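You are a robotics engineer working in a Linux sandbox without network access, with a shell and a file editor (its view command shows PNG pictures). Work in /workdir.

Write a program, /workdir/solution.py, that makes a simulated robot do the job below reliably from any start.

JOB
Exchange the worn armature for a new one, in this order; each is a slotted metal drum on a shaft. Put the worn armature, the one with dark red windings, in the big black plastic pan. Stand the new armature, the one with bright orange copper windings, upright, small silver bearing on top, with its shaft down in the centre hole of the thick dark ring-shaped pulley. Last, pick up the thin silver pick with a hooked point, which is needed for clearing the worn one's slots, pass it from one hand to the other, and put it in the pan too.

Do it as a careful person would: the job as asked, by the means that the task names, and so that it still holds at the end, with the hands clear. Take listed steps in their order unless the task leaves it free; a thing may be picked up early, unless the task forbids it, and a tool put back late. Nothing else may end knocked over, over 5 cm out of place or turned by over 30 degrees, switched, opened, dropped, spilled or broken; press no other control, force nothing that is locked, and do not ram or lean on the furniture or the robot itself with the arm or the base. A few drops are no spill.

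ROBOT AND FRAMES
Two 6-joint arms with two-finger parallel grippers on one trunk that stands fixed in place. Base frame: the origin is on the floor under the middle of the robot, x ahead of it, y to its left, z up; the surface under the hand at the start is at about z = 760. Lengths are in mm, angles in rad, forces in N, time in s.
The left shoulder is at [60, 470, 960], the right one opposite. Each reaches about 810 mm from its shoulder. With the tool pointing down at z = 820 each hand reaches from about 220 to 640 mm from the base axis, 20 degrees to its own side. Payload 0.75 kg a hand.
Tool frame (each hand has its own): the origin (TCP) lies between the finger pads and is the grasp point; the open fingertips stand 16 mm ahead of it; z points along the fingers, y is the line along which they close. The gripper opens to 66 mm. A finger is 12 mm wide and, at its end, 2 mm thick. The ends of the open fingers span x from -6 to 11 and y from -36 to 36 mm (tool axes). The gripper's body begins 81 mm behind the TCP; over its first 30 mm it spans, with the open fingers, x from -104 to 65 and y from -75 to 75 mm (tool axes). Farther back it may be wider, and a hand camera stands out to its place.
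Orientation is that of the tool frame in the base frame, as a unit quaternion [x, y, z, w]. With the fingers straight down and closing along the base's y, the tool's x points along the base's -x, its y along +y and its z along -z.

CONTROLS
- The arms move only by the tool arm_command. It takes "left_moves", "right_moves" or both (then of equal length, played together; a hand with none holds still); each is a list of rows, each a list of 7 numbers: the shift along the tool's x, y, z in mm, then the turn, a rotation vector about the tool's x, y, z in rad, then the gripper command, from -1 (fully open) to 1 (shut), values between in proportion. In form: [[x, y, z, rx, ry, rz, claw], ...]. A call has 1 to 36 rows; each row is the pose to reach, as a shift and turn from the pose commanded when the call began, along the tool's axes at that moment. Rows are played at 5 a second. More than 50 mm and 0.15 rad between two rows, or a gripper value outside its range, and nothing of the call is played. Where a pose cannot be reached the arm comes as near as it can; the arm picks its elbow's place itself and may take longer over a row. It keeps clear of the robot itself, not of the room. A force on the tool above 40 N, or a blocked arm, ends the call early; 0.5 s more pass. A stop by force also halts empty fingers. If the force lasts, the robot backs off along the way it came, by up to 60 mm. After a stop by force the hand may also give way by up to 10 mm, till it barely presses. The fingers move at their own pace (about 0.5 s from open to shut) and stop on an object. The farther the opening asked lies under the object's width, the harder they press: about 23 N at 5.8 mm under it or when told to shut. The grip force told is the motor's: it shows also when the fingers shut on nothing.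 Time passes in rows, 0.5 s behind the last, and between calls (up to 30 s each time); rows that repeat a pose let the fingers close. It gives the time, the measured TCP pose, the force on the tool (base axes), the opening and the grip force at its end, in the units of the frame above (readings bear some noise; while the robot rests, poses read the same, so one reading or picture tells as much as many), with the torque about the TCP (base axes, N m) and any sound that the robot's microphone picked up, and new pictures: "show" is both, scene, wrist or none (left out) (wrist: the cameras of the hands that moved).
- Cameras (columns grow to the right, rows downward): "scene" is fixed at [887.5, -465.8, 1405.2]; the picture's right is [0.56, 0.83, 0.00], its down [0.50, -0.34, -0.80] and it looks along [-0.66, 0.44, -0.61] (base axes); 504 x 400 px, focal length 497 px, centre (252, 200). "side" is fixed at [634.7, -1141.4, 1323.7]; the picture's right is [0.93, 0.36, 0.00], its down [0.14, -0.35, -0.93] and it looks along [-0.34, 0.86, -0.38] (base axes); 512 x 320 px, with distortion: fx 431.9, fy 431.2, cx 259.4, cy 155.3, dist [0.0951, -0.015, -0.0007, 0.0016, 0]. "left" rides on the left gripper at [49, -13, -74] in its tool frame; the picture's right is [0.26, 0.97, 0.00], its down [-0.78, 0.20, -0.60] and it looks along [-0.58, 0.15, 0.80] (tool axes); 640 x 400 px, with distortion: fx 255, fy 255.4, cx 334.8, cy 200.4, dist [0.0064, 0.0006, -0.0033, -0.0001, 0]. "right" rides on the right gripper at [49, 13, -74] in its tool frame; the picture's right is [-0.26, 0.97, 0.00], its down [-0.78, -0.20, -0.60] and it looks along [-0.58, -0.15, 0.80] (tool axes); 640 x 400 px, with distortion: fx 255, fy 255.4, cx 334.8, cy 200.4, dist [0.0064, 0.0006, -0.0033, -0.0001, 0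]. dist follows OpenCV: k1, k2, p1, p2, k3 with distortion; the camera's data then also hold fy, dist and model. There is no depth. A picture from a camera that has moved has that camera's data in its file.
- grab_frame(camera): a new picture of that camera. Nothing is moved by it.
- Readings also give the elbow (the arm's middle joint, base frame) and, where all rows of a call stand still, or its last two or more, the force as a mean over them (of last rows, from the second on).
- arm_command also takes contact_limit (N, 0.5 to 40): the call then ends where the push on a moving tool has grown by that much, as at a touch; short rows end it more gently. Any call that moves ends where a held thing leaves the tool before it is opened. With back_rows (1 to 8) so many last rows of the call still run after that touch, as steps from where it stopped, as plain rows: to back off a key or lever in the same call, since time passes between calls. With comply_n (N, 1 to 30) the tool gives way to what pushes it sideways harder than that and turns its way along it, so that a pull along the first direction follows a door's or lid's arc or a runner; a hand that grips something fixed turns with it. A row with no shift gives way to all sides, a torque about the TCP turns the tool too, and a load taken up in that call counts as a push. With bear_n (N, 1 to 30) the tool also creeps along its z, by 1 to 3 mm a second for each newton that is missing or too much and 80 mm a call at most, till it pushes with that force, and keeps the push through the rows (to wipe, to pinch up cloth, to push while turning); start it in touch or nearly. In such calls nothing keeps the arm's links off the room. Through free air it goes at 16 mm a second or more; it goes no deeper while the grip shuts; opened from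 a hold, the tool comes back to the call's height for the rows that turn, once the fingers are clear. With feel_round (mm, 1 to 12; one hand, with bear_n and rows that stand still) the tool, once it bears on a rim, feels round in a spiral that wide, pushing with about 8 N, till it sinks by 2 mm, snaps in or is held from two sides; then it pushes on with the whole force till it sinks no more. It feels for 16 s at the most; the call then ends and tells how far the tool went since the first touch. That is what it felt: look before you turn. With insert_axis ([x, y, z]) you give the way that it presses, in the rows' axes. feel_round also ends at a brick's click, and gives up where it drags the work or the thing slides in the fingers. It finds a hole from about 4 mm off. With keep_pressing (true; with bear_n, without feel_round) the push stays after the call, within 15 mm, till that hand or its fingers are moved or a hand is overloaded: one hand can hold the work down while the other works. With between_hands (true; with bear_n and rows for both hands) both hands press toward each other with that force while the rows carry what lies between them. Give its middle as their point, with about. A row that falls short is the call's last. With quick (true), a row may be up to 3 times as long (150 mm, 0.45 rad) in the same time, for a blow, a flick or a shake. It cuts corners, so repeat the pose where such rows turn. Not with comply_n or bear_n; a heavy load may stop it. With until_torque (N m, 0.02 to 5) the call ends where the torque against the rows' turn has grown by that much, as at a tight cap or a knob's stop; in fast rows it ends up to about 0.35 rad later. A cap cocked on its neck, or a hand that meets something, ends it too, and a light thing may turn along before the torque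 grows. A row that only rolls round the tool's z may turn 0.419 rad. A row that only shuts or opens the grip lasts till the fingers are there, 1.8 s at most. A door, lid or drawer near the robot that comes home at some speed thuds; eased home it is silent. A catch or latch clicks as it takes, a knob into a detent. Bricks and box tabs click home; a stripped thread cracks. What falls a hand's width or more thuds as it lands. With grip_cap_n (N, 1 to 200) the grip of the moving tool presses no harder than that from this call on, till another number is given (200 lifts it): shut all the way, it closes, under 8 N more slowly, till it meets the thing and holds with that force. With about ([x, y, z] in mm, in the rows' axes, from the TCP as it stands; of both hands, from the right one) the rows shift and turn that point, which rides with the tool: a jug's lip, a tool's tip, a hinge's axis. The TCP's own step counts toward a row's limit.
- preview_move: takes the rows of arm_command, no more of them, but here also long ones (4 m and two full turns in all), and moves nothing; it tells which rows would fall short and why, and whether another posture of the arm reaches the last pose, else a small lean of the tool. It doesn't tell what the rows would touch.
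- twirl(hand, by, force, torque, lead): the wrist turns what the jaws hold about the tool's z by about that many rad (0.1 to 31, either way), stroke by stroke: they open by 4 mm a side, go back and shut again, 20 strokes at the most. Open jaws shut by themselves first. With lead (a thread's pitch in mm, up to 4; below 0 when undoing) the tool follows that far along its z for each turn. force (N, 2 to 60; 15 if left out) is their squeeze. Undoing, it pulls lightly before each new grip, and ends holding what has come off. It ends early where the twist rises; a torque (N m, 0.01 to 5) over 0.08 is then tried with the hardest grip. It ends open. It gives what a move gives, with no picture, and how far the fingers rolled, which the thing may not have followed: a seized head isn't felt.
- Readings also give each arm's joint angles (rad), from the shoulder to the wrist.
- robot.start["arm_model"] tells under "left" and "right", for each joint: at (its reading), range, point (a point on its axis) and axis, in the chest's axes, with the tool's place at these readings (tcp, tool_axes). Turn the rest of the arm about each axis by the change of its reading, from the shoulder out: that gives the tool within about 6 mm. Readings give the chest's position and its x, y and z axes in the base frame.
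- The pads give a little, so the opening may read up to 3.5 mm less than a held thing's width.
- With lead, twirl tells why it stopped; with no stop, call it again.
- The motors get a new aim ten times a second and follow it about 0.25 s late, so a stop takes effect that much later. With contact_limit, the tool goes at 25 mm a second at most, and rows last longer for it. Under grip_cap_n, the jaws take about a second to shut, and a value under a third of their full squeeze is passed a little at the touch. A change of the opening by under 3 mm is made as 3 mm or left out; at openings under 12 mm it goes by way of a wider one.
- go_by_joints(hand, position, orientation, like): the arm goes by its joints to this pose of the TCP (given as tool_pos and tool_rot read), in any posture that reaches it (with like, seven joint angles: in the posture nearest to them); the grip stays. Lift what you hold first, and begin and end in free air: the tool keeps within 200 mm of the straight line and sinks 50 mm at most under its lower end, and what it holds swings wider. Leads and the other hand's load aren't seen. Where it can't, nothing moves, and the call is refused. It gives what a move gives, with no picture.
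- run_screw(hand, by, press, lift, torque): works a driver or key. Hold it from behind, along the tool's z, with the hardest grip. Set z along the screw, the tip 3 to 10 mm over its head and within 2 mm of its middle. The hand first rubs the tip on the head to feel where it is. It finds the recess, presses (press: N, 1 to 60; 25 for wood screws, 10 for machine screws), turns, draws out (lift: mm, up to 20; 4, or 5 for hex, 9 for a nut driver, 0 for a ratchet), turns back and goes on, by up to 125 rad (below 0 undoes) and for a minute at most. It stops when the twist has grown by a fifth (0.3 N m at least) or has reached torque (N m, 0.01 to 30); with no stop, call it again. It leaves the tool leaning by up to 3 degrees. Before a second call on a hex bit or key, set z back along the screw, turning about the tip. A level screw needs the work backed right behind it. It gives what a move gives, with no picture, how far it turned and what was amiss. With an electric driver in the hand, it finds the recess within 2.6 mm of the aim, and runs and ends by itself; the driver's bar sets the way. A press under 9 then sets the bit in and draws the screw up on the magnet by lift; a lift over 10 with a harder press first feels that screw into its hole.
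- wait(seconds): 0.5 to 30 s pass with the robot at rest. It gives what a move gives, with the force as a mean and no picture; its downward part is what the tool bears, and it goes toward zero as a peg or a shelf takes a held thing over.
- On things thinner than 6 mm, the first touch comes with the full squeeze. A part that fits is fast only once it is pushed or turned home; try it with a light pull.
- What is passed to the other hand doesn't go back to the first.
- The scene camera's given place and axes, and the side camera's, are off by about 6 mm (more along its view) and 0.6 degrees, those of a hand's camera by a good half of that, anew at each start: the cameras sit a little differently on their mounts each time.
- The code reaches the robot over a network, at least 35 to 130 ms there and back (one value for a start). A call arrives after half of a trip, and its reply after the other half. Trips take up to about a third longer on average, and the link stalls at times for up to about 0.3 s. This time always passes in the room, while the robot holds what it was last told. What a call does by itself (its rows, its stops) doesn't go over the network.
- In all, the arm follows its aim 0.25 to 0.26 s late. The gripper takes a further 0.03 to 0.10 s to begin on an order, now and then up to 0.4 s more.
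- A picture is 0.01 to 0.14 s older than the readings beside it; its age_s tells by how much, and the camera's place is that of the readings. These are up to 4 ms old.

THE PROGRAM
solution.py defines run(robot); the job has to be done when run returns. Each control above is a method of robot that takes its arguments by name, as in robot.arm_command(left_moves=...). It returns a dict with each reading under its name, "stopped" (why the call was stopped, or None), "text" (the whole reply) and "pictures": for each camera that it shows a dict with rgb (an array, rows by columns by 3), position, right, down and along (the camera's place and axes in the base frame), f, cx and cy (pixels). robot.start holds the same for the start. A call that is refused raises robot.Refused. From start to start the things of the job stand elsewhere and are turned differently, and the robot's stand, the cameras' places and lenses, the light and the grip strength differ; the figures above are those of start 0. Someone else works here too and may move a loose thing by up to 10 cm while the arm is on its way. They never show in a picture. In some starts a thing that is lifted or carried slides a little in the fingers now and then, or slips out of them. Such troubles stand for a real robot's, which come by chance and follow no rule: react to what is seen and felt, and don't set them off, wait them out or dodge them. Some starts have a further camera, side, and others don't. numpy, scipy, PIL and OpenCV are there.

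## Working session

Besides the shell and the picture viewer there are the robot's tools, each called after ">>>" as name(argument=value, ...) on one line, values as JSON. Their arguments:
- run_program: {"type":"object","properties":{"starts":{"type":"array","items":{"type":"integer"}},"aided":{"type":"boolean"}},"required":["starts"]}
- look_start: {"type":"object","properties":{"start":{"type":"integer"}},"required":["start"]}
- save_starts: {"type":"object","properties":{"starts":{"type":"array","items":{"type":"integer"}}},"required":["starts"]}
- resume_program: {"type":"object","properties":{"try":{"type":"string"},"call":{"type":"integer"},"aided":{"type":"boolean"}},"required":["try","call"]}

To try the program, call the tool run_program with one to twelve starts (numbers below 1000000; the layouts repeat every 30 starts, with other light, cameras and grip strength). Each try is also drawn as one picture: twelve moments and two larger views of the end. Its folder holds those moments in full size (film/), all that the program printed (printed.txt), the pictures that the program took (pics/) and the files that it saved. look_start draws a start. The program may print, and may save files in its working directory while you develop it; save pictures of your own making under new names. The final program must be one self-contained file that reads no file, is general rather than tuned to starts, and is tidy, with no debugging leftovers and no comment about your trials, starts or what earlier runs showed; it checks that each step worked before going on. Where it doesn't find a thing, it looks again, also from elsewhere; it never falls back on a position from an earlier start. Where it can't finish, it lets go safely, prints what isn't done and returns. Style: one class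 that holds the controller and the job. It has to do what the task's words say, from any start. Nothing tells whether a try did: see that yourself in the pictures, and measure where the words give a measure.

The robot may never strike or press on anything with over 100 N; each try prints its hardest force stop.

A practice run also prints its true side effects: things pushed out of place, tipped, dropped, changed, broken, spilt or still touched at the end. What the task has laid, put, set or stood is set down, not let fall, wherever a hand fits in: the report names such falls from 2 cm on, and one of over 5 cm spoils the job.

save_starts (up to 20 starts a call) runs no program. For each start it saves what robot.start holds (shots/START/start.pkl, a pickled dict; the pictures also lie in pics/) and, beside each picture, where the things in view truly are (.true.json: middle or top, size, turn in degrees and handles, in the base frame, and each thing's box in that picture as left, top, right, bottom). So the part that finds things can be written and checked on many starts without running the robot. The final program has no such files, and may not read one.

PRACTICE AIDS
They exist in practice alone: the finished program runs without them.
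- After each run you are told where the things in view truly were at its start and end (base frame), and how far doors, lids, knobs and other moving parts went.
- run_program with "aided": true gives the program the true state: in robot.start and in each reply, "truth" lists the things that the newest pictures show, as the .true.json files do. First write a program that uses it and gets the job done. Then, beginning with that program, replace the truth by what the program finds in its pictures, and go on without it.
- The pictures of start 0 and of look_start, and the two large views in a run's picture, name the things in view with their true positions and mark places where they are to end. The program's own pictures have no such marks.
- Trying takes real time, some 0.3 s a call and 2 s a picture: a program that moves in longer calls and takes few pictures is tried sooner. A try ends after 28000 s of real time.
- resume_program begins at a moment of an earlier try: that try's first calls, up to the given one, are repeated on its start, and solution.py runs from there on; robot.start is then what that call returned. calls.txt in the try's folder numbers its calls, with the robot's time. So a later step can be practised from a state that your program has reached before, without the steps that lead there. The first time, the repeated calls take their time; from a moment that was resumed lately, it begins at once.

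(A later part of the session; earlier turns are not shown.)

>>> run_program(starts=[31,34,36,37,40,41,42,43,44,45,46,47], aided=true)

```text
start 31: the program ran to its end; ended at 227 s after 126 calls; force stops 0; side effects: none; picture: runs/024_start31/film.png
truly, at the start (base frame, mm): armature middle [423.0, -33.0, 815.0], turned 0.0 degrees; drain pan middle [287.0, -233.0, 789.0], turned -100.0 degrees; new armature middle [357.0, 238.0, 815.0], turned -99.0 degrees; pulley bore top [420.0, 100.0, 763.0], turned -90.0 degrees; hook pick middle [295.0, -32.0, 764.0], turned -128.0 degrees; new armature bearing middle [357.0, 238.0, 859.0], turned to -0.0 degrees (shut 0.0, open 360.0); armature bearing middle [423.0, -33.0, 859.0], turned to -0.0 degrees (shut 0.0, open 360.0); scorched slot wedge middle [395.0, -53.0, 829.0], turned 0.0 degrees; scorched slot wedge middle [390.0, -22.0, 829.0], turned 0.0 degrees; slot wedge middle [395.0, -13.0, 814.0], turned 0.0 degrees; pulley middle [420.0, 100.0, 778.0], turned -90.0 degrees; pulley bearing middle [420.0, 100.0, 781.0], turned to -0.0 degrees (shut 0.0, open 360.0); compressor shaft middle [576.0, 254.0, 878.0], turned to -0.0 degrees (shut 0.0, open 360.0); socket wrench middle [534.0, 150.0, 768.0], turned 4.0 degrees; wire scrap middle [545.0, 34.0, 766.0], turned -82.0 degrees; compressor middle [580.0, 261.0, 820.0], turned -90.0 degrees
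truly, at the end (base frame, mm): armature middle [287.0, -206.0, 801.0], turned -20.0 degrees; drain pan middle [287.0, -233.0, 789.0], turned -100.0 degrees; new armature middle [420.0, 102.0, 818.0], turned -106.0 degrees; hook pick middle [270.0, -295.0, 768.0], turned 0.0 degrees; armature bearing middle [312.0, -180.0, 828.0], turned to -0.1 degrees (shut 0.0, open 360.0); compressor shaft middle [576.0, 254.0, 878.0], turned to -0.0 degrees (shut 0.0, open 360.0); compressor middle [580.0, 261.0, 820.0], turned -90.0 degrees; new armature bearing middle [420.0, 102.0, 862.0], turned to 0.0 degrees (shut 0.0, open 360.0); pulley middle [420.0, 100.0, 778.0], turned -90.0 degrees; pulley bearing middle [420.0, 100.0, 781.0], turned to -0.0 degrees (shut 0.0, open 360.0); socket wrench middle [534.0, 150.0, 768.0], turned 4.0 degrees
truly, parts that move: new armature bearing turns from 0 (shut) to 360 (open) degrees: -0 at the start, -0 to -0 on the way, 0 at the end; armature bearing turns from 0 (shut) to 360 (open) degrees: -0 at the start, -0.1 to -0 on the way, -0.1 at the end; pulley bearing turns from 0 (shut) to 360 (open) degrees: -0 at the start, -0 to -0 on the way, -0 at the end; compressor shaft turns from 0 (shut) to 360 (open) degrees: -0 at the start, -0 to -0 on the way, -0 at the end; puller tip slides from -50 (shut) to 20 (open) mm: -0 at the start, -0 to -0 on the way, -0 at the end
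Done.

start 34: the program ran to its end; ended at 267 s after 155 calls; force stops 0; side effects: none; picture: runs/024_start34/film.png
truly, at the start (base frame, mm): armature middle [437.0, -55.0, 815.0], turned 2.0 degrees; drain pan middle [344.0, -217.0, 789.0], turned 16.0 degrees; new armature middle [361.0, 243.0, 815.0], turned 6.0 degrees; pulley bore top [420.0, 100.0, 763.0], turned -90.0 degrees; hook pick middle [250.0, 6.0, 764.0], turned -94.0 degrees; new armature bearing middle [361.0, 243.0, 859.0], turned to -0.0 degrees (shut 0.0, open 360.0); armature bearing middle [437.0, -55.0, 859.0], turned to -0.0 degrees (shut 0.0, open 360.0); scorched slot wedge middle [410.0, -76.0, 829.0], turned 2.0 degrees; scorched slot wedge middle [404.0, -46.0, 829.0], turned 2.0 degrees; slot wedge middle [408.0, -36.0, 814.0], turned 2.0 degrees; slot wedge middle [416.0, -28.0, 814.0], turned 2.0 degrees; slot wedge middle [425.0, -23.0, 814.0], turned 2.0 degrees; pulley middle [420.0, 100.0, 778.0], turned -90.0 degrees; pulley bearing middle [420.0, 100.0, 781.0], turned to -0.0 degrees (shut 0.0, open 360.0); compressor shaft middle [576.0, 254.0, 878.0], turned to -0.0 degrees (shut 0.0, open 360.0); socket wrench middle [534.0, 150.0, 768.0], turned 4.0 degrees
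truly, at the end (base frame, mm): armature middle [361.0, -209.0, 801.0], turned -21.0 degrees; drain pan middle [344.0, -217.0, 789.0], turned 16.0 degrees; new armature middle [421.0, 104.0, 818.0], turned -71.0 degrees; hook pick middle [287.0, -223.0, 768.0], turned 91.0 degrees; slot wedge middle [362.0, -234.0, 825.0], turned -21.0 degrees; slot wedge middle [352.0, -229.0, 828.0], turned -21.0 degrees; slot wedge middle [371.0, -236.0, 820.0], turned -21.0 degrees; slot wedge middle [344.0, -222.0, 828.0], turned -21.0 degrees; scorched slot wedge middle [344.0, -205.0, 834.0], turned -21.0 degrees; armature bearing middle [383.0, -181.0, 827.0], turned to -0.3 degrees (shut 0.0, open 360.0); scorched slot wedge middle [339.0, -182.0, 814.0], turned -21.0 degrees; compressor shaft middle [576.0, 254.0, 878.0], turned to -0.0 degrees (shut 0.0, open 360.0); slot wedge middle [342.0, -183.0, 788.0], turned -21.0 degrees; compressor middle [580.0, 261.0, 820.0], turned -90.0 degrees; new armature bearing middle [421.0, 104.0, 862.0], turned to 0.0 degrees (shut 0.0, open 360.0); pulley middle [420.0, 100.0, 778.0], turned -90.0 degrees
truly, parts that move: new armature bearing turns from 0 (shut) to 360 (open) degrees: -0 at the start, -0 to -0 on the way, 0 at the end; armature bearing turns from 0 (shut) to 360 (open) degrees: -0 at the start, -0.4 to -0 on the way, -0.3 at the end; pulley bearing turns from 0 (shut) to 360 (open) degrees: -0 at the start, -0 to -0 on the way, 0 at the end; compressor shaft turns from 0 (shut) to 360 (open) degrees: -0 at the start, -0 to -0 on the way, -0 at the end; long nose pliers handle turns from 0 (shut) to 32 (open) degrees: 0 at the start, 0 to 0 on the way, 0 at the end; puller tip slides from -50 (shut) to 20 (open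) mm: -0 at the start, -0 to -0 on the way, -0 at the end
Done.

start 36: the program ran to its end; ended at 228 s after 135 calls; force stops 0; side effects: none; picture: runs/024_start36/film.png
truly, at the start (base frame, mm): armature middle [409.0, -60.0, 815.0], turned -78.0 degrees; drain pan middle [424.0, -275.0, 789.0], turned 117.0 degrees; new armature middle [419.0, 224.0, 815.0], turned 125.0 degrees; pulley bore top [470.0, 50.0, 763.0], turned -90.0 degrees; hook pick middle [289.0, -85.0, 764.0], turned 156.0 degrees; armature bearing middle [409.0, -60.0, 859.0], turned to -0.0 degrees (shut 0.0, open 360.0); new armature bearing middle [419.0, 224.0, 859.0], turned to 0.0 degrees (shut 0.0, open 360.0); scorched slot wedge middle [383.0, -37.0, 829.0], turned -78.0 degrees; scorched slot wedge middle [412.0, -26.0, 829.0], turned -78.0 degrees; slot wedge middle [377.0, -46.0, 814.0], turned -78.0 degrees; pulley middle [470.0, 50.0, 778.0], turned -90.0 degrees; pulley bearing middle [470.0, 50.0, 781.0], turned to -0.0 degrees (shut 0.0, open 360.0); compressor shaft middle [626.0, 204.0, 878.0], turned to -0.0 degrees (shut 0.0, open 360.0); socket wrench middle [584.0, 100.0, 768.0], turned 4.0 degrees; compressor middle [630.0, 211.0, 820.0], turned -90.0 degrees
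truly, at the end (base frame, mm): armature middle [407.0, -255.0, 801.0], turned -26.0 degrees; drain pan middle [424.0, -275.0, 789.0], turned 117.0 degrees; new armature middle [471.0, 47.0, 818.0], turned 113.0 degrees; hook pick middle [448.0, -316.0, 772.0], turned -166.0 degrees; slot wedge middle [395.0, -275.0, 826.0], turned -26.0 degrees; slot wedge middle [406.0, -276.0, 828.0], turned -26.0 degrees; slot wedge middle [386.0, -271.0, 822.0], turned -26.0 degrees; slot wedge middle [378.0, -266.0, 816.0], turned -26.0 degrees; scorched slot wedge middle [373.0, -242.0, 809.0], turned -26.0 degrees; armature bearing middle [408.0, -219.0, 828.0], turned to 0.0 degrees (shut 0.0, open 360.0); scorched slot wedge middle [388.0, -226.0, 787.0], turned -26.0 degrees; compressor shaft middle [626.0, 204.0, 878.0], turned to -0.0 degrees (shut 0.0, open 360.0); compressor middle [630.0, 211.0, 820.0], turned -90.0 degrees; new armature bearing middle [471.0, 47.0, 862.0], turned to 0.0 degrees (shut 0.0, open 360.0)
truly, parts that move: armature bearing turns from 0 (shut) to 360 (open) degrees: -0 at the start, -0 to -0 on the way, 0 at the end; new armature bearing turns from 0 (shut) to 360 (open) degrees: 0 at the start, 0 to 0 on the way, 0 at the end; pulley bearing turns from 0 (shut) to 360 (open) degrees: -0 at the start, -0 to -0 on the way, 0 at the end; compressor shaft turns from 0 (shut) to 360 (open) degrees: -0 at the start, -0 to -0 on the way, -0 at the end; long nose pliers handle turns from 0 (shut) to 32 (open) degrees: 0 at the start, 0 to 0 on the way, 0 at the end; puller tip slides from -50 (shut) to 20 (open) mm: -0 at the start, -0 to -0 on the way, -0 at the end
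Done.

start 37: the program ran to its end; ended at 237 s after 127 calls; force stops 0; side effects: none; picture: runs/024_start37/film.png
truly, at the start (base frame, mm): armature middle [382.0, -10.0, 815.0], turned -101.0 degrees; drain pan middle [342.0, -192.0, 789.0], turned 23.0 degrees; new armature middle [435.0, 275.0, 815.0], turned -32.0 degrees; pulley bore top [420.0, 100.0, 763.0], turned -90.0 degrees; hook pick middle [265.0, 29.0, 764.0], turned -166.0 degrees; armature bearing middle [382.0, -10.0, 859.0], turned to -0.0 degrees (shut 0.0, open 360.0); scorched slot wedge middle [367.0, 21.0, 829.0], turned -101.0 degrees; scorched slot wedge middle [399.0, 20.0, 829.0], turned -101.0 degrees; new armature bearing middle [435.0, 275.0, 859.0], turned to -0.0 degrees (shut 0.0, open 360.0); pulley middle [420.0, 100.0, 778.0], turned -90.0 degrees; pulley bearing middle [420.0, 100.0, 781.0], turned to -0.0 degrees (shut 0.0, open 360.0); compressor shaft middle [576.0, 254.0, 878.0], turned to -0.0 degrees (shut 0.0, open 360.0); extension bar middle [614.0, -6.0, 770.0], turned -164.0 degrees; screwdriver middle [670.0, -151.0, 778.0], turned 17.0 degrees; deep socket middle [642.0, -44.0, 773.0], turned -129.0 degrees; socket wrench middle [534.0, 150.0, 768.0], turned 4.0 degrees
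truly, at the end (base frame, mm): armature middle [368.0, -184.0, 801.0], turned -95.0 degrees; drain pan middle [345.0, -191.0, 789.0], turned 22.0 degrees; new armature middle [418.0, 104.0, 818.0], turned -5.0 degrees; hook pick middle [290.0, -213.0, 772.0], turned 105.0 degrees; slot wedge middle [365.0, -209.0, 825.0], turned -95.0 degrees; slot wedge middle [374.0, -213.0, 820.0], turned -95.0 degrees; slot wedge middle [356.0, -203.0, 828.0], turned -95.0 degrees; slot wedge middle [349.0, -195.0, 828.0], turned -95.0 degrees; slot wedge middle [339.0, -169.0, 813.0], turned -95.0 degrees; armature bearing middle [393.0, -159.0, 827.0], turned to 0.0 degrees (shut 0.0, open 360.0); slot wedge middle [341.0, -163.0, 805.0], turned -95.0 degrees; slot wedge middle [346.0, -158.0, 796.0], turned -95.0 degrees; scorched slot wedge middle [361.0, -148.0, 797.0], turned -95.0 degrees; scorched slot wedge middle [387.0, -158.0, 782.0], turned -95.0 degrees; compressor middle [580.0, 261.0, 820.0], turned -90.0 degrees; new armature bearing middle [418.0, 104.0, 862.0], turned to -0.1 degrees (shut 0.0, open 360.0)
truly, parts that move: armature bearing turns from 0 (shut) to 360 (open) degrees: -0 at the start, -0 to -0 on the way, 0 at the end; new armature bearing turns from 0 (shut) to 360 (open) degrees: -0 at the start, -0.1 to -0 on the way, -0.1 at the end; pulley bearing turns from 0 (shut) to 360 (open) degrees: -0 at the start, -0 to -0 on the way, -0 at the end; compressor shaft turns from 0 (shut) to 360 (open) degrees: -0 at the start, -0 to -0 on the way, -0 at the end; long nose pliers handle turns from 0 (shut) to 32 (open) degrees: 0 at the start, 0 to 0 on the way, 0 at the end
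Done.

start 40: the program ran to its end; ended at 221 s after 124 calls; force stops 0; side effects: none; picture: runs/024_start40/film.png
truly, at the start (base frame, mm): armature middle [488.0, -74.0, 815.0], turned -1.0 degrees; drain pan middle [369.0, -271.0, 789.0], turned 79.0 degrees; new armature middle [368.0, 288.0, 815.0], turned 104.0 degrees; pulley bore top [470.0, 50.0, 763.0], turned -90.0 degrees; hook pick middle [342.0, -58.0, 764.0], turned 167.0 degrees; new armature bearing middle [368.0, 288.0, 859.0], turned to 0.0 degrees (shut 0.0, open 360.0); pulley middle [470.0, 50.0, 778.0], turned -90.0 degrees; pulley bearing middle [470.0, 50.0, 781.0], turned to -0.0 degrees (shut 0.0, open 360.0); armature bearing middle [488.0, -74.0, 859.0], turned to -0.0 degrees (shut 0.0, open 360.0); compressor shaft middle [626.0, 204.0, 878.0], turned to -0.0 degrees (shut 0.0, open 360.0); socket wrench middle [584.0, 100.0, 768.0], turned 4.0 degrees; compressor middle [630.0, 211.0, 820.0], turned -90.0 degrees; cold chisel middle [679.0, 133.0, 770.0], turned 1.0 degrees; 8 mm spanner middle [711.0, 74.0, 767.0], turned 147.0 degrees
truly, at the end (base frame, mm): armature middle [366.0, -240.0, 801.0], turned -22.0 degrees; drain pan middle [369.0, -271.0, 789.0], turned 79.0 degrees; new armature middle [469.0, 52.0, 818.0], turned 117.0 degrees; pulley bore top [470.0, 50.0, 763.0], turned -90.0 degrees; hook pick middle [361.0, -336.0, 772.0], turned 164.0 degrees; slot wedge middle [357.0, -260.0, 828.0], turned -22.0 degrees; slot wedge middle [366.0, -265.0, 825.0], turned -22.0 degrees; slot wedge middle [349.0, -253.0, 828.0], turned -22.0 degrees; slot wedge middle [375.0, -268.0, 820.0], turned -22.0 degrees; scorched slot wedge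 middle [349.0, -236.0, 834.0], turned -22.0 degrees; scorched slot wedge middle [344.0, -213.0, 814.0], turned -22.0 degrees; armature bearing middle [388.0, -213.0, 827.0], turned to 2.7 degrees (shut 0.0, open 360.0); compressor shaft middle [626.0, 204.0, 878.0], turned to -0.0 degrees (shut 0.0, open 360.0); compressor middle [630.0, 211.0, 820.0], turned -90.0 degrees; new armature bearing middle [469.0, 52.0, 862.0], turned to -0.0 degrees (shut 0.0, open 360.0)
truly, parts that move: new armature bearing turns from 0 (shut) to 360 (open) degrees: 0 at the start, 0 to 0 on the way, -0 at the end; pulley bearing turns from 0 (shut) to 360 (open) degrees: -0 at the start, -0 to -0 on the way, 0 at the end; armature bearing turns from 0 (shut) to 360 (open) degrees: -0 at the start, -0 to 2.7 on the way, 2.7 at the end; compressor shaft turns from 0 (shut) to 360 (open) degrees: -0 at the start, -0 to -0 on the way, -0 at the end; long nose pliers handle turns from 0 (shut) to 32 (open) degrees: 0 at the start, 0 to 0 on the way, 0 at the end
Done.

start 41: the program ran to its end; ended at 252 s after 132 calls; force stops 0; side effects: none; picture: runs/024_start41/film.png
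truly, at the start (base frame, mm): armature middle [297.0, -144.0, 815.0], turned -5.0 degrees; drain pan middle [320.0, -358.0, 789.0], turned -119.0 degrees; new armature middle [359.0, 141.0, 815.0], turned -46.0 degrees; pulley bore top [420.0, 0.0, 763.0], turned -90.0 degrees; hook pick middle [254.0, -65.0, 764.0], turned -2.0 degrees; new armature bearing middle [359.0, 141.0, 859.0], turned to -0.0 degrees (shut 0.0, open 360.0); pulley middle [420.0, 0.0, 778.0], turned -90.0 degrees; pulley bearing middle [420.0, 0.0, 781.0], turned to -0.0 degrees (shut 0.0, open 360.0); armature bearing middle [297.0, -144.0, 859.0], turned to -0.0 degrees (shut 0.0, open 360.0); compressor shaft middle [576.0, 154.0, 878.0], turned to -0.0 degrees (shut 0.0, open 360.0); socket wrench middle [534.0, 50.0, 768.0], turned 4.0 degrees; compressor middle [580.0, 161.0, 820.0], turned -90.0 degrees; cold chisel middle [629.0, 83.0, 770.0], turned 1.0 degrees; extension bar middle [614.0, -106.0, 770.0], turned -164.0 degrees; 8 mm spanner middle [661.0, 24.0, 767.0], turned 147.0 degrees; screw middle [666.0, -79.0, 768.0], turned -80.0 degrees
truly, at the end (base frame, mm): armature middle [331.0, -341.0, 801.0], turned -2.0 degrees; drain pan middle [321.0, -356.0, 789.0], turned -118.0 degrees; new armature middle [419.0, 3.0, 818.0], turned -95.0 degrees; pulley bore top [420.0, 0.0, 763.0], turned -90.0 degrees; hook pick middle [290.0, -408.0, 768.0], turned -29.0 degrees; slot wedge middle [324.0, -361.0, 828.0], turned -2.0 degrees; scorched slot wedge middle [322.0, -346.0, 837.0], turned -2.0 degrees; slot wedge middle [334.0, -365.0, 825.0], turned -2.0 degrees; slot wedge middle [308.0, -348.0, 825.0], turned -2.0 degrees; scorched slot wedge middle [307.0, -322.0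, 822.0], turned -2.0 degrees; armature bearing middle [351.0, -311.0, 828.0], turned to 0.0 degrees (shut 0.0, open 360.0); slot wedge middle [310.0, -317.0, 788.0], turned -2.0 degrees; compressor shaft middle [576.0, 154.0, 878.0], turned to -0.0 degrees (shut 0.0, open 360.0); screwdriver middle [670.0, -251.0, 778.0], turned 17.0 degrees; compressor middle [580.0, 161.0, 820.0], turned -90.0 degrees
truly, parts that move: new armature bearing turns from 0 (shut) to 360 (open) degrees: -0 at the start, -0.1 to -0 on the way, -0 at the end; pulley bearing turns from 0 (shut) to 360 (open) degrees: -0 at the start, -0 to -0 on the way, 0 at the end; armature bearing turns from 0 (shut) to 360 (open) degrees: -0 at the start, -0 to -0 on the way, 0 at the end; compressor shaft turns from 0 (shut) to 360 (open) degrees: -0 at the start, -0 to -0 on the way, -0 at the end; long nose pliers handle turns from 0 (shut) to 32 (open) degrees: 0 at the start, 0 to 0 on the way, 0 at the end
Done.

start 42: the program ran to its end; ended at 237 s after 125 calls; force stops 0; side effects: none; picture: runs/024_start42/film.png
truly, at the start (base frame, mm): armature middle [451.0, -177.0, 815.0], turned -169.0 degrees; drain pan middle [424.0, -385.0, 789.0], turned 8.0 degrees; new armature middle [305.0, 43.0, 815.0], turned 121.0 degrees; pulley bore top [470.0, -50.0, 763.0], turned -90.0 degrees; hook pick middle [332.0, -90.0, 764.0], turned -147.0 degrees; new armature bearing middle [305.0, 43.0, 859.0], turned to -0.0 degrees (shut 0.0, open 360.0); pulley middle [470.0, -50.0, 778.0], turned -90.0 degrees; pulley bearing middle [470.0, -50.0, 781.0], turned to -0.0 degrees (shut 0.0, open 360.0); armature bearing middle [451.0, -177.0, 859.0], turned to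 -0.0 degrees (shut 0.0, open 360.0); slot wedge middle [434.0, -147.0, 814.0], turned -169.0 degrees; slot wedge middle [426.0, -154.0, 814.0], turned -169.0 degrees; slot wedge middle [420.0, -163.0, 814.0], turned -169.0 degrees; compressor shaft middle [626.0, 104.0, 878.0], turned to -0.0 degrees (shut 0.0, open 360.0); socket wrench middle [584.0, 0.0, 768.0], turned 4.0 degrees; compressor middle [630.0, 111.0, 820.0], turned -90.0 degrees; cold chisel middle [679.0, 33.0, 770.0], turned 1.0 degrees
truly, at the end (base frame, mm): armature middle [397.0, -385.0, 801.0], turned -175.0 degrees; drain pan middle [430.0, -385.0, 789.0], turned 8.0 degrees; new armature middle [468.0, -49.0, 818.0], turned 166.0 degrees; hook pick middle [482.0, -366.0, 772.0], turned -92.0 degrees; armature bearing middle [372.0, -410.0, 827.0], turned to -0.1 degrees (shut 0.0, open 360.0); scorched slot wedge middle [400.0, -375.0, 836.0], turned -175.0 degrees; scorched slot wedge middle [417.0, -400.0, 829.0], turned -175.0 degrees; slot wedge middle [400.0, -361.0, 825.0], turned -175.0 degrees; slot wedge middle [391.0, -357.0, 820.0], turned -175.0 degrees; slot wedge middle [383.0, -356.0, 813.0], turned -175.0 degrees; slot wedge middle [376.0, -358.0, 805.0], turned -175.0 degrees; screwdriver middle [720.0, -301.0, 778.0], turned 17.0 degrees; new armature bearing middle [468.0, -49.0, 862.0], turned to -0.0 degrees (shut 0.0, open 360.0)
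truly, parts that move: new armature bearing turns from 0 (shut) to 360 (open) degrees: -0 at the start, -0 to -0 on the way, -0 at the end; pulley bearing turns from 0 (shut) to 360 (open) degrees: -0 at the start, -0 to -0 on the way, -0 at the end; armature bearing turns from 0 (shut) to 360 (open) degrees: -0 at the start, -0.1 to -0 on the way, -0.1 at the end; compressor shaft turns from 0 (shut) to 360 (open) degrees: -0 at the start, -0 to -0 on the way, -0 at the end; long nose pliers handle turns from 0 (shut) to 32 (open) degrees: 0 at the start, 0 to 0 on the way, 0 at the end; puller tip slides from -50 (shut) to 20 (open) mm: -0 at the start, -0 to -0 on the way, -0 at the end
Done.

start 43: the program ran to its end; ended at 256 s after 137 calls; force stops 0; side effects: none; picture: runs/024_start43/film.png
truly, at the start (base frame, mm): armature middle [487.0, -147.0, 815.0], turned 0.0 degrees; drain pan middle [335.0, -202.0, 789.0], turned 90.0 degrees; new armature middle [402.0, 180.0, 815.0], turned 28.0 degrees; pulley bore top [470.0, 50.0, 763.0], turned -90.0 degrees; hook pick middle [341.0, -29.0, 764.0], turned -56.0 degrees; armature bearing middle [487.0, -147.0, 859.0], turned to -0.0 degrees (shut 0.0, open 360.0); new armature bearing middle [402.0, 180.0, 859.0], turned to 0.0 degrees (shut 0.0, open 360.0); pulley middle [470.0, 50.0, 778.0], turned -90.0 degrees; pulley bearing middle [470.0, 50.0, 781.0], turned to -0.0 degrees (shut 0.0, open 360.0); compressor shaft middle [626.0, 204.0, 878.0], turned to -0.0 degrees (shut 0.0, open 360.0); extension bar middle [664.0, -56.0, 770.0], turned -164.0 degrees
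truly, at the end (base frame, mm): armature middle [331.0, -180.0, 801.0], turned 19.0 degrees; drain pan middle [335.0, -202.0, 789.0], turned 90.0 degrees; new armature middle [474.0, 52.0, 818.0], turned 7.0 degrees; hook pick middle [332.0, -257.0, 768.0], turned 0.0 degrees; slot wedge middle [335.0, -205.0, 825.0], turned 19.0 degrees; slot wedge middle [345.0, -206.0, 820.0], turned 19.0 degrees; armature bearing middle [349.0, -149.0, 827.0], turned to 0.0 degrees (shut 0.0, open 360.0); compressor shaft middle [626.0, 204.0, 878.0], turned to -0.0 degrees (shut 0.0, open 360.0); compressor middle [630.0, 211.0, 820.0], turned -90.0 degrees; new armature bearing middle [474.0, 52.0, 862.0], turned to -0.0 degrees (shut 0.0, open 360.0)
truly, parts that move: armature bearing turns from 0 (shut) to 360 (open) degrees: -0 at the start, -0 to -0 on the way, 0 at the end; new armature bearing turns from 0 (shut) to 360 (open) degrees: 0 at the start, 0 to 0 on the way, -0 at the end; pulley bearing turns from 0 (shut) to 360 (open) degrees: -0 at the start, -0 to -0 on the way, 0 at the end; compressor shaft turns from 0 (shut) to 360 (open) degrees: -0 at the start, -0 to -0 on the way, -0 at the end; long nose pliers handle turns from 0 (shut) to 32 (open) degrees: 0 at the start, 0 to 0 on the way, 0 at the end; puller tip slides from -50 (shut) to 20 (open) mm: -0 at the start, -0 to -0 on the way, -0 at the end
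Done.

start 44: the program ran to its end; ended at 221 s after 117 calls; force stops 0; side effects: none; picture: runs/024_start44/film.png
truly, at the start (base frame, mm): armature middle [320.0, -9.0, 815.0], turned 175.0 degrees; drain pan middle [340.0, -237.0, 789.0], turned -100.0 degrees; new armature middle [317.0, 284.0, 815.0], turned 37.0 degrees; pulley bore top [420.0, 100.0, 763.0], turned -90.0 degrees; hook pick middle [253.0, 73.0, 764.0], turned -85.0 degrees; new armature bearing middle [317.0, 284.0, 859.0], turned to 0.0 degrees (shut 0.0, open 360.0); armature bearing middle [320.0, -9.0, 859.0], turned to -0.0 degrees (shut 0.0, open 360.0); pulley middle [420.0, 100.0, 778.0], turned -90.0 degrees; pulley bearing middle [420.0, 100.0, 781.0], turned to -0.0 degrees (shut 0.0, open 360.0); compressor shaft middle [576.0, 254.0, 878.0], turned to -0.0 degrees (shut 0.0, open 360.0); scorched slot wedge middle [352.0, -22.0, 829.0], turned 175.0 degrees; socket wrench middle [534.0, 150.0, 768.0], turned 4.0 degrees; compressor middle [580.0, 261.0, 820.0], turned -90.0 degrees; cold chisel middle [629.0, 184.0, 770.0], turned 1.0 degrees; 8 mm spanner middle [661.0, 124.0, 767.0], turned 147.0 degrees; extension bar middle [614.0, -6.0, 770.0], turned -164.0 degrees
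truly, at the end (base frame, mm): armature middle [342.0, -214.0, 801.0], turned 158.0 degrees; drain pan middle [340.0, -237.0, 789.0], turned -100.0 degrees; new armature middle [420.0, 100.0, 818.0], turned 27.0 degrees; hook pick middle [328.0, -291.0, 768.0], turned -1.0 degrees; slot wedge middle [340.0, -237.0, 827.0], turned 158.0 degrees; slot wedge middle [349.0, -239.0, 823.0], turned 158.0 degrees; slot wedge middle [330.0, -232.0, 828.0], turned 158.0 degrees; slot wedge middle [322.0, -225.0, 826.0], turned 158.0 degrees; scorched slot wedge middle [377.0, -223.0, 810.0], turned 158.0 degrees; armature bearing middle [361.0, -184.0, 828.0], turned to -0.0 degrees (shut 0.0, open 360.0); scorched slot wedge middle [374.0, -201.0, 787.0], turned 158.0 degrees; compressor middle [580.0, 261.0, 820.0], turned -90.0 degrees; new armature bearing middle [420.0, 100.0, 862.0], turned to -0.0 degrees (shut 0.0, open 360.0); pulley middle [420.0, 100.0, 778.0], turned -90.0 degrees; pulley bearing middle [420.0, 100.0, 781.0], turned to -0.0 degrees (shut 0.0, open 360.0); socket wrench middle [534.0, 150.0, 768.0], turned 4.0 degrees
truly, parts that move: new armature bearing turns from 0 (shut) to 360 (open) degrees: 0 at the start, 0 to 0 on the way, -0 at the end; armature bearing turns from 0 (shut) to 360 (open) degrees: -0 at the start, -0 to -0 on the way, -0 at the end; pulley bearing turns from 0 (shut) to 360 (open) degrees: -0 at the start, -0 to -0 on the way, -0 at the end; compressor shaft turns from 0 (shut) to 360 (open) degrees: -0 at the start, -0 to -0 on the way, -0 at the end; long nose pliers handle turns from 0 (shut) to 32 (open) degrees: 0 at the start, 0 to 0 on the way, 0 at the end
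Done.

start 45: the program ran to its end; ended at 224 s after 131 calls; force stops 0; side effects: none; picture: runs/024_start45/film.png
truly, at the start (base frame, mm): armature middle [346.0, -116.0, 815.0], turned -27.0 degrees; drain pan middle [322.0, -325.0, 789.0], turned 46.0 degrees; new armature middle [390.0, 263.0, 815.0], turned 169.0 degrees; pulley bore top [420.0, 0.0, 763.0], turned -90.0 degrees; hook pick middle [273.0, 85.0, 764.0], turned -80.0 degrees; armature bearing middle [346.0, -116.0, 859.0], turned to -0.0 degrees (shut 0.0, open 360.0); new armature bearing middle [390.0, 263.0, 859.0], turned to -0.0 degrees (shut 0.0, open 360.0); scorched slot wedge middle [322.0, -92.0, 829.0], turned -27.0 degrees; slot wedge middle [362.0, -85.0, 814.0], turned -27.0 degrees; slot wedge middle [351.0, -82.0, 814.0], turned -27.0 degrees; slot wedge middle [330.0, -85.0, 814.0], turned -27.0 degrees; slot wedge middle [340.0, -82.0, 814.0], turned -27.0 degrees; compressor shaft middle [576.0, 154.0, 878.0], turned to -0.0 degrees (shut 0.0, open 360.0); pulley middle [420.0, 0.0, 778.0], turned -90.0 degrees; pulley bearing middle [420.0, 0.0, 781.0], turned to -0.0 degrees (shut 0.0, open 360.0); socket wrench middle [534.0, 50.0, 768.0], turned 4.0 degrees
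truly, at the end (base frame, mm): armature middle [348.0, -312.0, 801.0], turned -7.0 degrees; drain pan middle [326.0, -321.0, 789.0], turned 46.0 degrees; new armature middle [423.0, 1.0, 818.0], turned 120.0 degrees; hook pick middle [289.0, -377.0, 768.0], turned -42.0 degrees; slot wedge middle [344.0, -333.0, 828.0], turned -7.0 degrees; slot wedge middle [335.0, -329.0, 828.0], turned -7.0 degrees; slot wedge middle [355.0, -336.0, 825.0], turned -7.0 degrees; scorched slot wedge middle [331.0, -312.0, 834.0], turned -7.0 degrees; slot wedge middle [320.0, -316.0, 820.0], turned -7.0 degrees; scorched slot wedge middle [320.0, -291.0, 814.0], turned -7.0 degrees; armature bearing middle [363.0, -279.0, 827.0], turned to -5.0 degrees (shut 0.0, open 360.0); slot wedge middle [318.0, -296.0, 796.0], turned -7.0 degrees; slot wedge middle [323.0, -292.0, 788.0], turned -7.0 degrees; compressor shaft middle [576.0, 154.0, 878.0], turned to -0.0 degrees (shut 0.0, open 360.0); compressor middle [580.0, 161.0, 820.0], turned -90.0 degrees; screwdriver middle [670.0, -251.0, 778.0], turned 17.0 degrees
truly, parts that move: armature bearing turns from 0 (shut) to 360 (open) degrees: -0 at the start, -5 to -0 on the way, -5 at the end; new armature bearing turns from 0 (shut) to 360 (open) degrees: -0 at the start, -0 to -0 on the way, 0 at the end; compressor shaft turns from 0 (shut) to 360 (open) degrees: -0 at the start, -0 to -0 on the way, -0 at the end; pulley bearing turns from 0 (shut) to 360 (open) degrees: -0 at the start, -0 to -0 on the way, 0 at the end; long nose pliers handle turns from 0 (shut) to 32 (open) degrees: 0 at the start, 0 to 0 on the way, 0 at the end
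Done.

start 46: the program ran to its end; ended at 306 s after 161 calls; force stops 0; side effects: none; picture: runs/024_start46/film.png
truly, at the start (base frame, mm): armature middle [473.0, -97.0, 815.0], turned -83.0 degrees; drain pan middle [414.0, -271.0, 789.0], turned 1.0 degrees; new armature middle [408.0, 276.0, 815.0], turned -86.0 degrees; pulley bore top [470.0, 50.0, 763.0], turned -90.0 degrees; hook pick middle [388.0, 37.0, 764.0], turned -100.0 degrees; new armature bearing middle [408.0, 276.0, 859.0], turned to -0.0 degrees (shut 0.0, open 360.0); armature bearing middle [473.0, -97.0, 859.0], turned to -0.0 degrees (shut 0.0, open 360.0); pulley middle [470.0, 50.0, 778.0], turned -90.0 degrees; pulley bearing middle [470.0, 50.0, 781.0], turned to -0.0 degrees (shut 0.0, open 360.0); compressor shaft middle [626.0, 204.0, 878.0], turned to -0.0 degrees (shut 0.0, open 360.0); socket wrench middle [584.0, 100.0, 768.0], turned 4.0 degrees; compressor middle [630.0, 211.0, 820.0], turned -90.0 degrees
truly, at the end (base frame, mm): armature middle [438.0, -278.0, 801.0], turned -83.0 degrees; drain pan middle [414.0, -271.0, 789.0], turned 1.0 degrees; new armature middle [469.0, 52.0, 818.0], turned 58.0 degrees; hook pick middle [354.0, -268.0, 768.0], turned 89.0 degrees; slot wedge middle [414.0, -262.0, 820.0], turned -83.0 degrees; slot wedge middle [416.0, -254.0, 813.0], turned -83.0 degrees; armature bearing middle [470.0, -264.0, 827.0], turned to -13.6 degrees (shut 0.0, open 360.0); scorched slot wedge middle [431.0, -244.0, 813.0], turned -83.0 degrees; slot wedge middle [426.0, -246.0, 796.0], turned -83.0 degrees; scorched slot wedge middle [451.0, -245.0, 790.0], turned -83.0 degrees; compressor shaft middle [626.0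, 204.0, 878.0], turned to -0.0 degrees (shut 0.0, open 360.0)
truly, parts that move: new armature bearing turns from 0 (shut) to 360 (open) degrees: -0 at the start, -0 to 9.9 on the way, 9.9 at the end; armature bearing turns from 0 (shut) to 360 (open) degrees: -0 at the start, -13.6 to -0 on the way, -13.6 at the end; pulley bearing turns from 0 (shut) to 360 (open) degrees: -0 at the start, -0 to -0 on the way, -0 at the end; compressor shaft turns from 0 (shut) to 360 (open) degrees: -0 at the start, -0 to -0 on the way, -0 at the end; puller tip slides from -50 (shut) to 20 (open) mm: -0 at the start, -0 to -0 on the way, -0 at the end; long nose pliers handle turns from 0 (shut) to 32 (open) degrees: 0 at the start, 0 to 0 on the way, 0 at the end
Done.

start 47: the program ran to its end; ended at 226 s after 121 calls; force stops 0; side effects: none; picture: runs/024_start47/film.png
truly, at the start (base frame, mm): armature middle [423.0, -33.0, 815.0], turned -174.0 degrees; drain pan middle [360.0, -277.0, 789.0], turned 143.0 degrees; new armature middle [271.0, 190.0, 815.0], turned -12.0 degrees; pulley bore top [420.0, 100.0, 763.0], turned -90.0 degrees; hook pick middle [317.0, 5.0, 764.0], turned -62.0 degrees; new armature bearing middle [271.0, 190.0, 859.0], turned to -0.0 degrees (shut 0.0, open 360.0); armature bearing middle [423.0, -33.0, 859.0], turned to -0.0 degrees (shut 0.0, open 360.0); slot wedge middle [400.0, -8.0, 814.0], turned -174.0 degrees; scorched slot wedge middle [457.0, -40.0, 829.0], turned -174.0 degrees; pulley middle [420.0, 100.0, 778.0], turned -90.0 degrees; pulley bearing middle [420.0, 100.0, 781.0], turned to -0.0 degrees (shut 0.0, open 360.0); compressor shaft middle [576.0, 254.0, 878.0], turned to -0.0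 degrees (shut 0.0, open 360.0); socket wrench middle [534.0, 150.0, 768.0], turned 4.0 degrees; compressor middle [580.0, 261.0, 820.0], turned -90.0 degrees; extension bar middle [614.0, -6.0, 770.0], turned -164.0 degrees; cold chisel middle [629.0, 183.0, 770.0], turned 1.0 degrees
truly, at the end (base frame, mm): armature middle [375.0, -288.0, 801.0], turned 114.0 degrees; drain pan middle [360.0, -277.0, 789.0], turned 143.0 degrees; new armature middle [416.0, 104.0, 818.0], turned -5.0 degrees; pulley bore top [420.0, 100.0, 763.0], turned -90.0 degrees; hook pick middle [305.0, -238.0, 768.0], turned 45.0 degrees; slot wedge middle [358.0, -310.0, 822.0], turned 114.0 degrees; slot wedge middle [362.0, -317.0, 815.0], turned 114.0 degrees; slot wedge middle [355.0, -300.0, 826.0], turned 114.0 degrees; slot wedge middle [354.0, -290.0, 828.0], turned 114.0 degrees; scorched slot wedge middle [393.0, -321.0, 799.0], turned 114.0 degrees; armature bearing middle [411.0, -290.0, 828.0], turned to 0.0 degrees (shut 0.0, open 360.0); scorched slot wedge middle [406.0, -298.0, 783.0], turned 114.0 degrees; compressor shaft middle [576.0, 254.0, 878.0], turned to -0.0 degrees (shut 0.0, open 360.0); compressor middle [580.0, 261.0, 820.0], turned -90.0 degrees; new armature bearing middle [416.0, 104.0, 862.0], turned to -0.0 degrees (shut 0.0, open 360.0); pulley middle [420.0, 100.0, 778.0], turned -90.0 degrees
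truly, parts that move: new armature bearing turns from 0 (shut) to 360 (open) degrees: -0 at the start, -0 to -0 on the way, -0 at the end; armature bearing turns from 0 (shut) to 360 (open) degrees: -0 at the start, -0 to -0 on the way, 0 at the end; pulley bearing turns from 0 (shut) to 360 (open) degrees: -0 at the start, -0 to -0 on the way, -0 at the end; compressor shaft turns from 0 (shut) to 360 (open) degrees: -0 at the start, -0 to -0 on the way, -0 at the end; long nose pliers handle turns from 0 (shut) to 32 (open) degrees: 0 at the start, 0 to 0 on the way, 0 at the end
Done.
```

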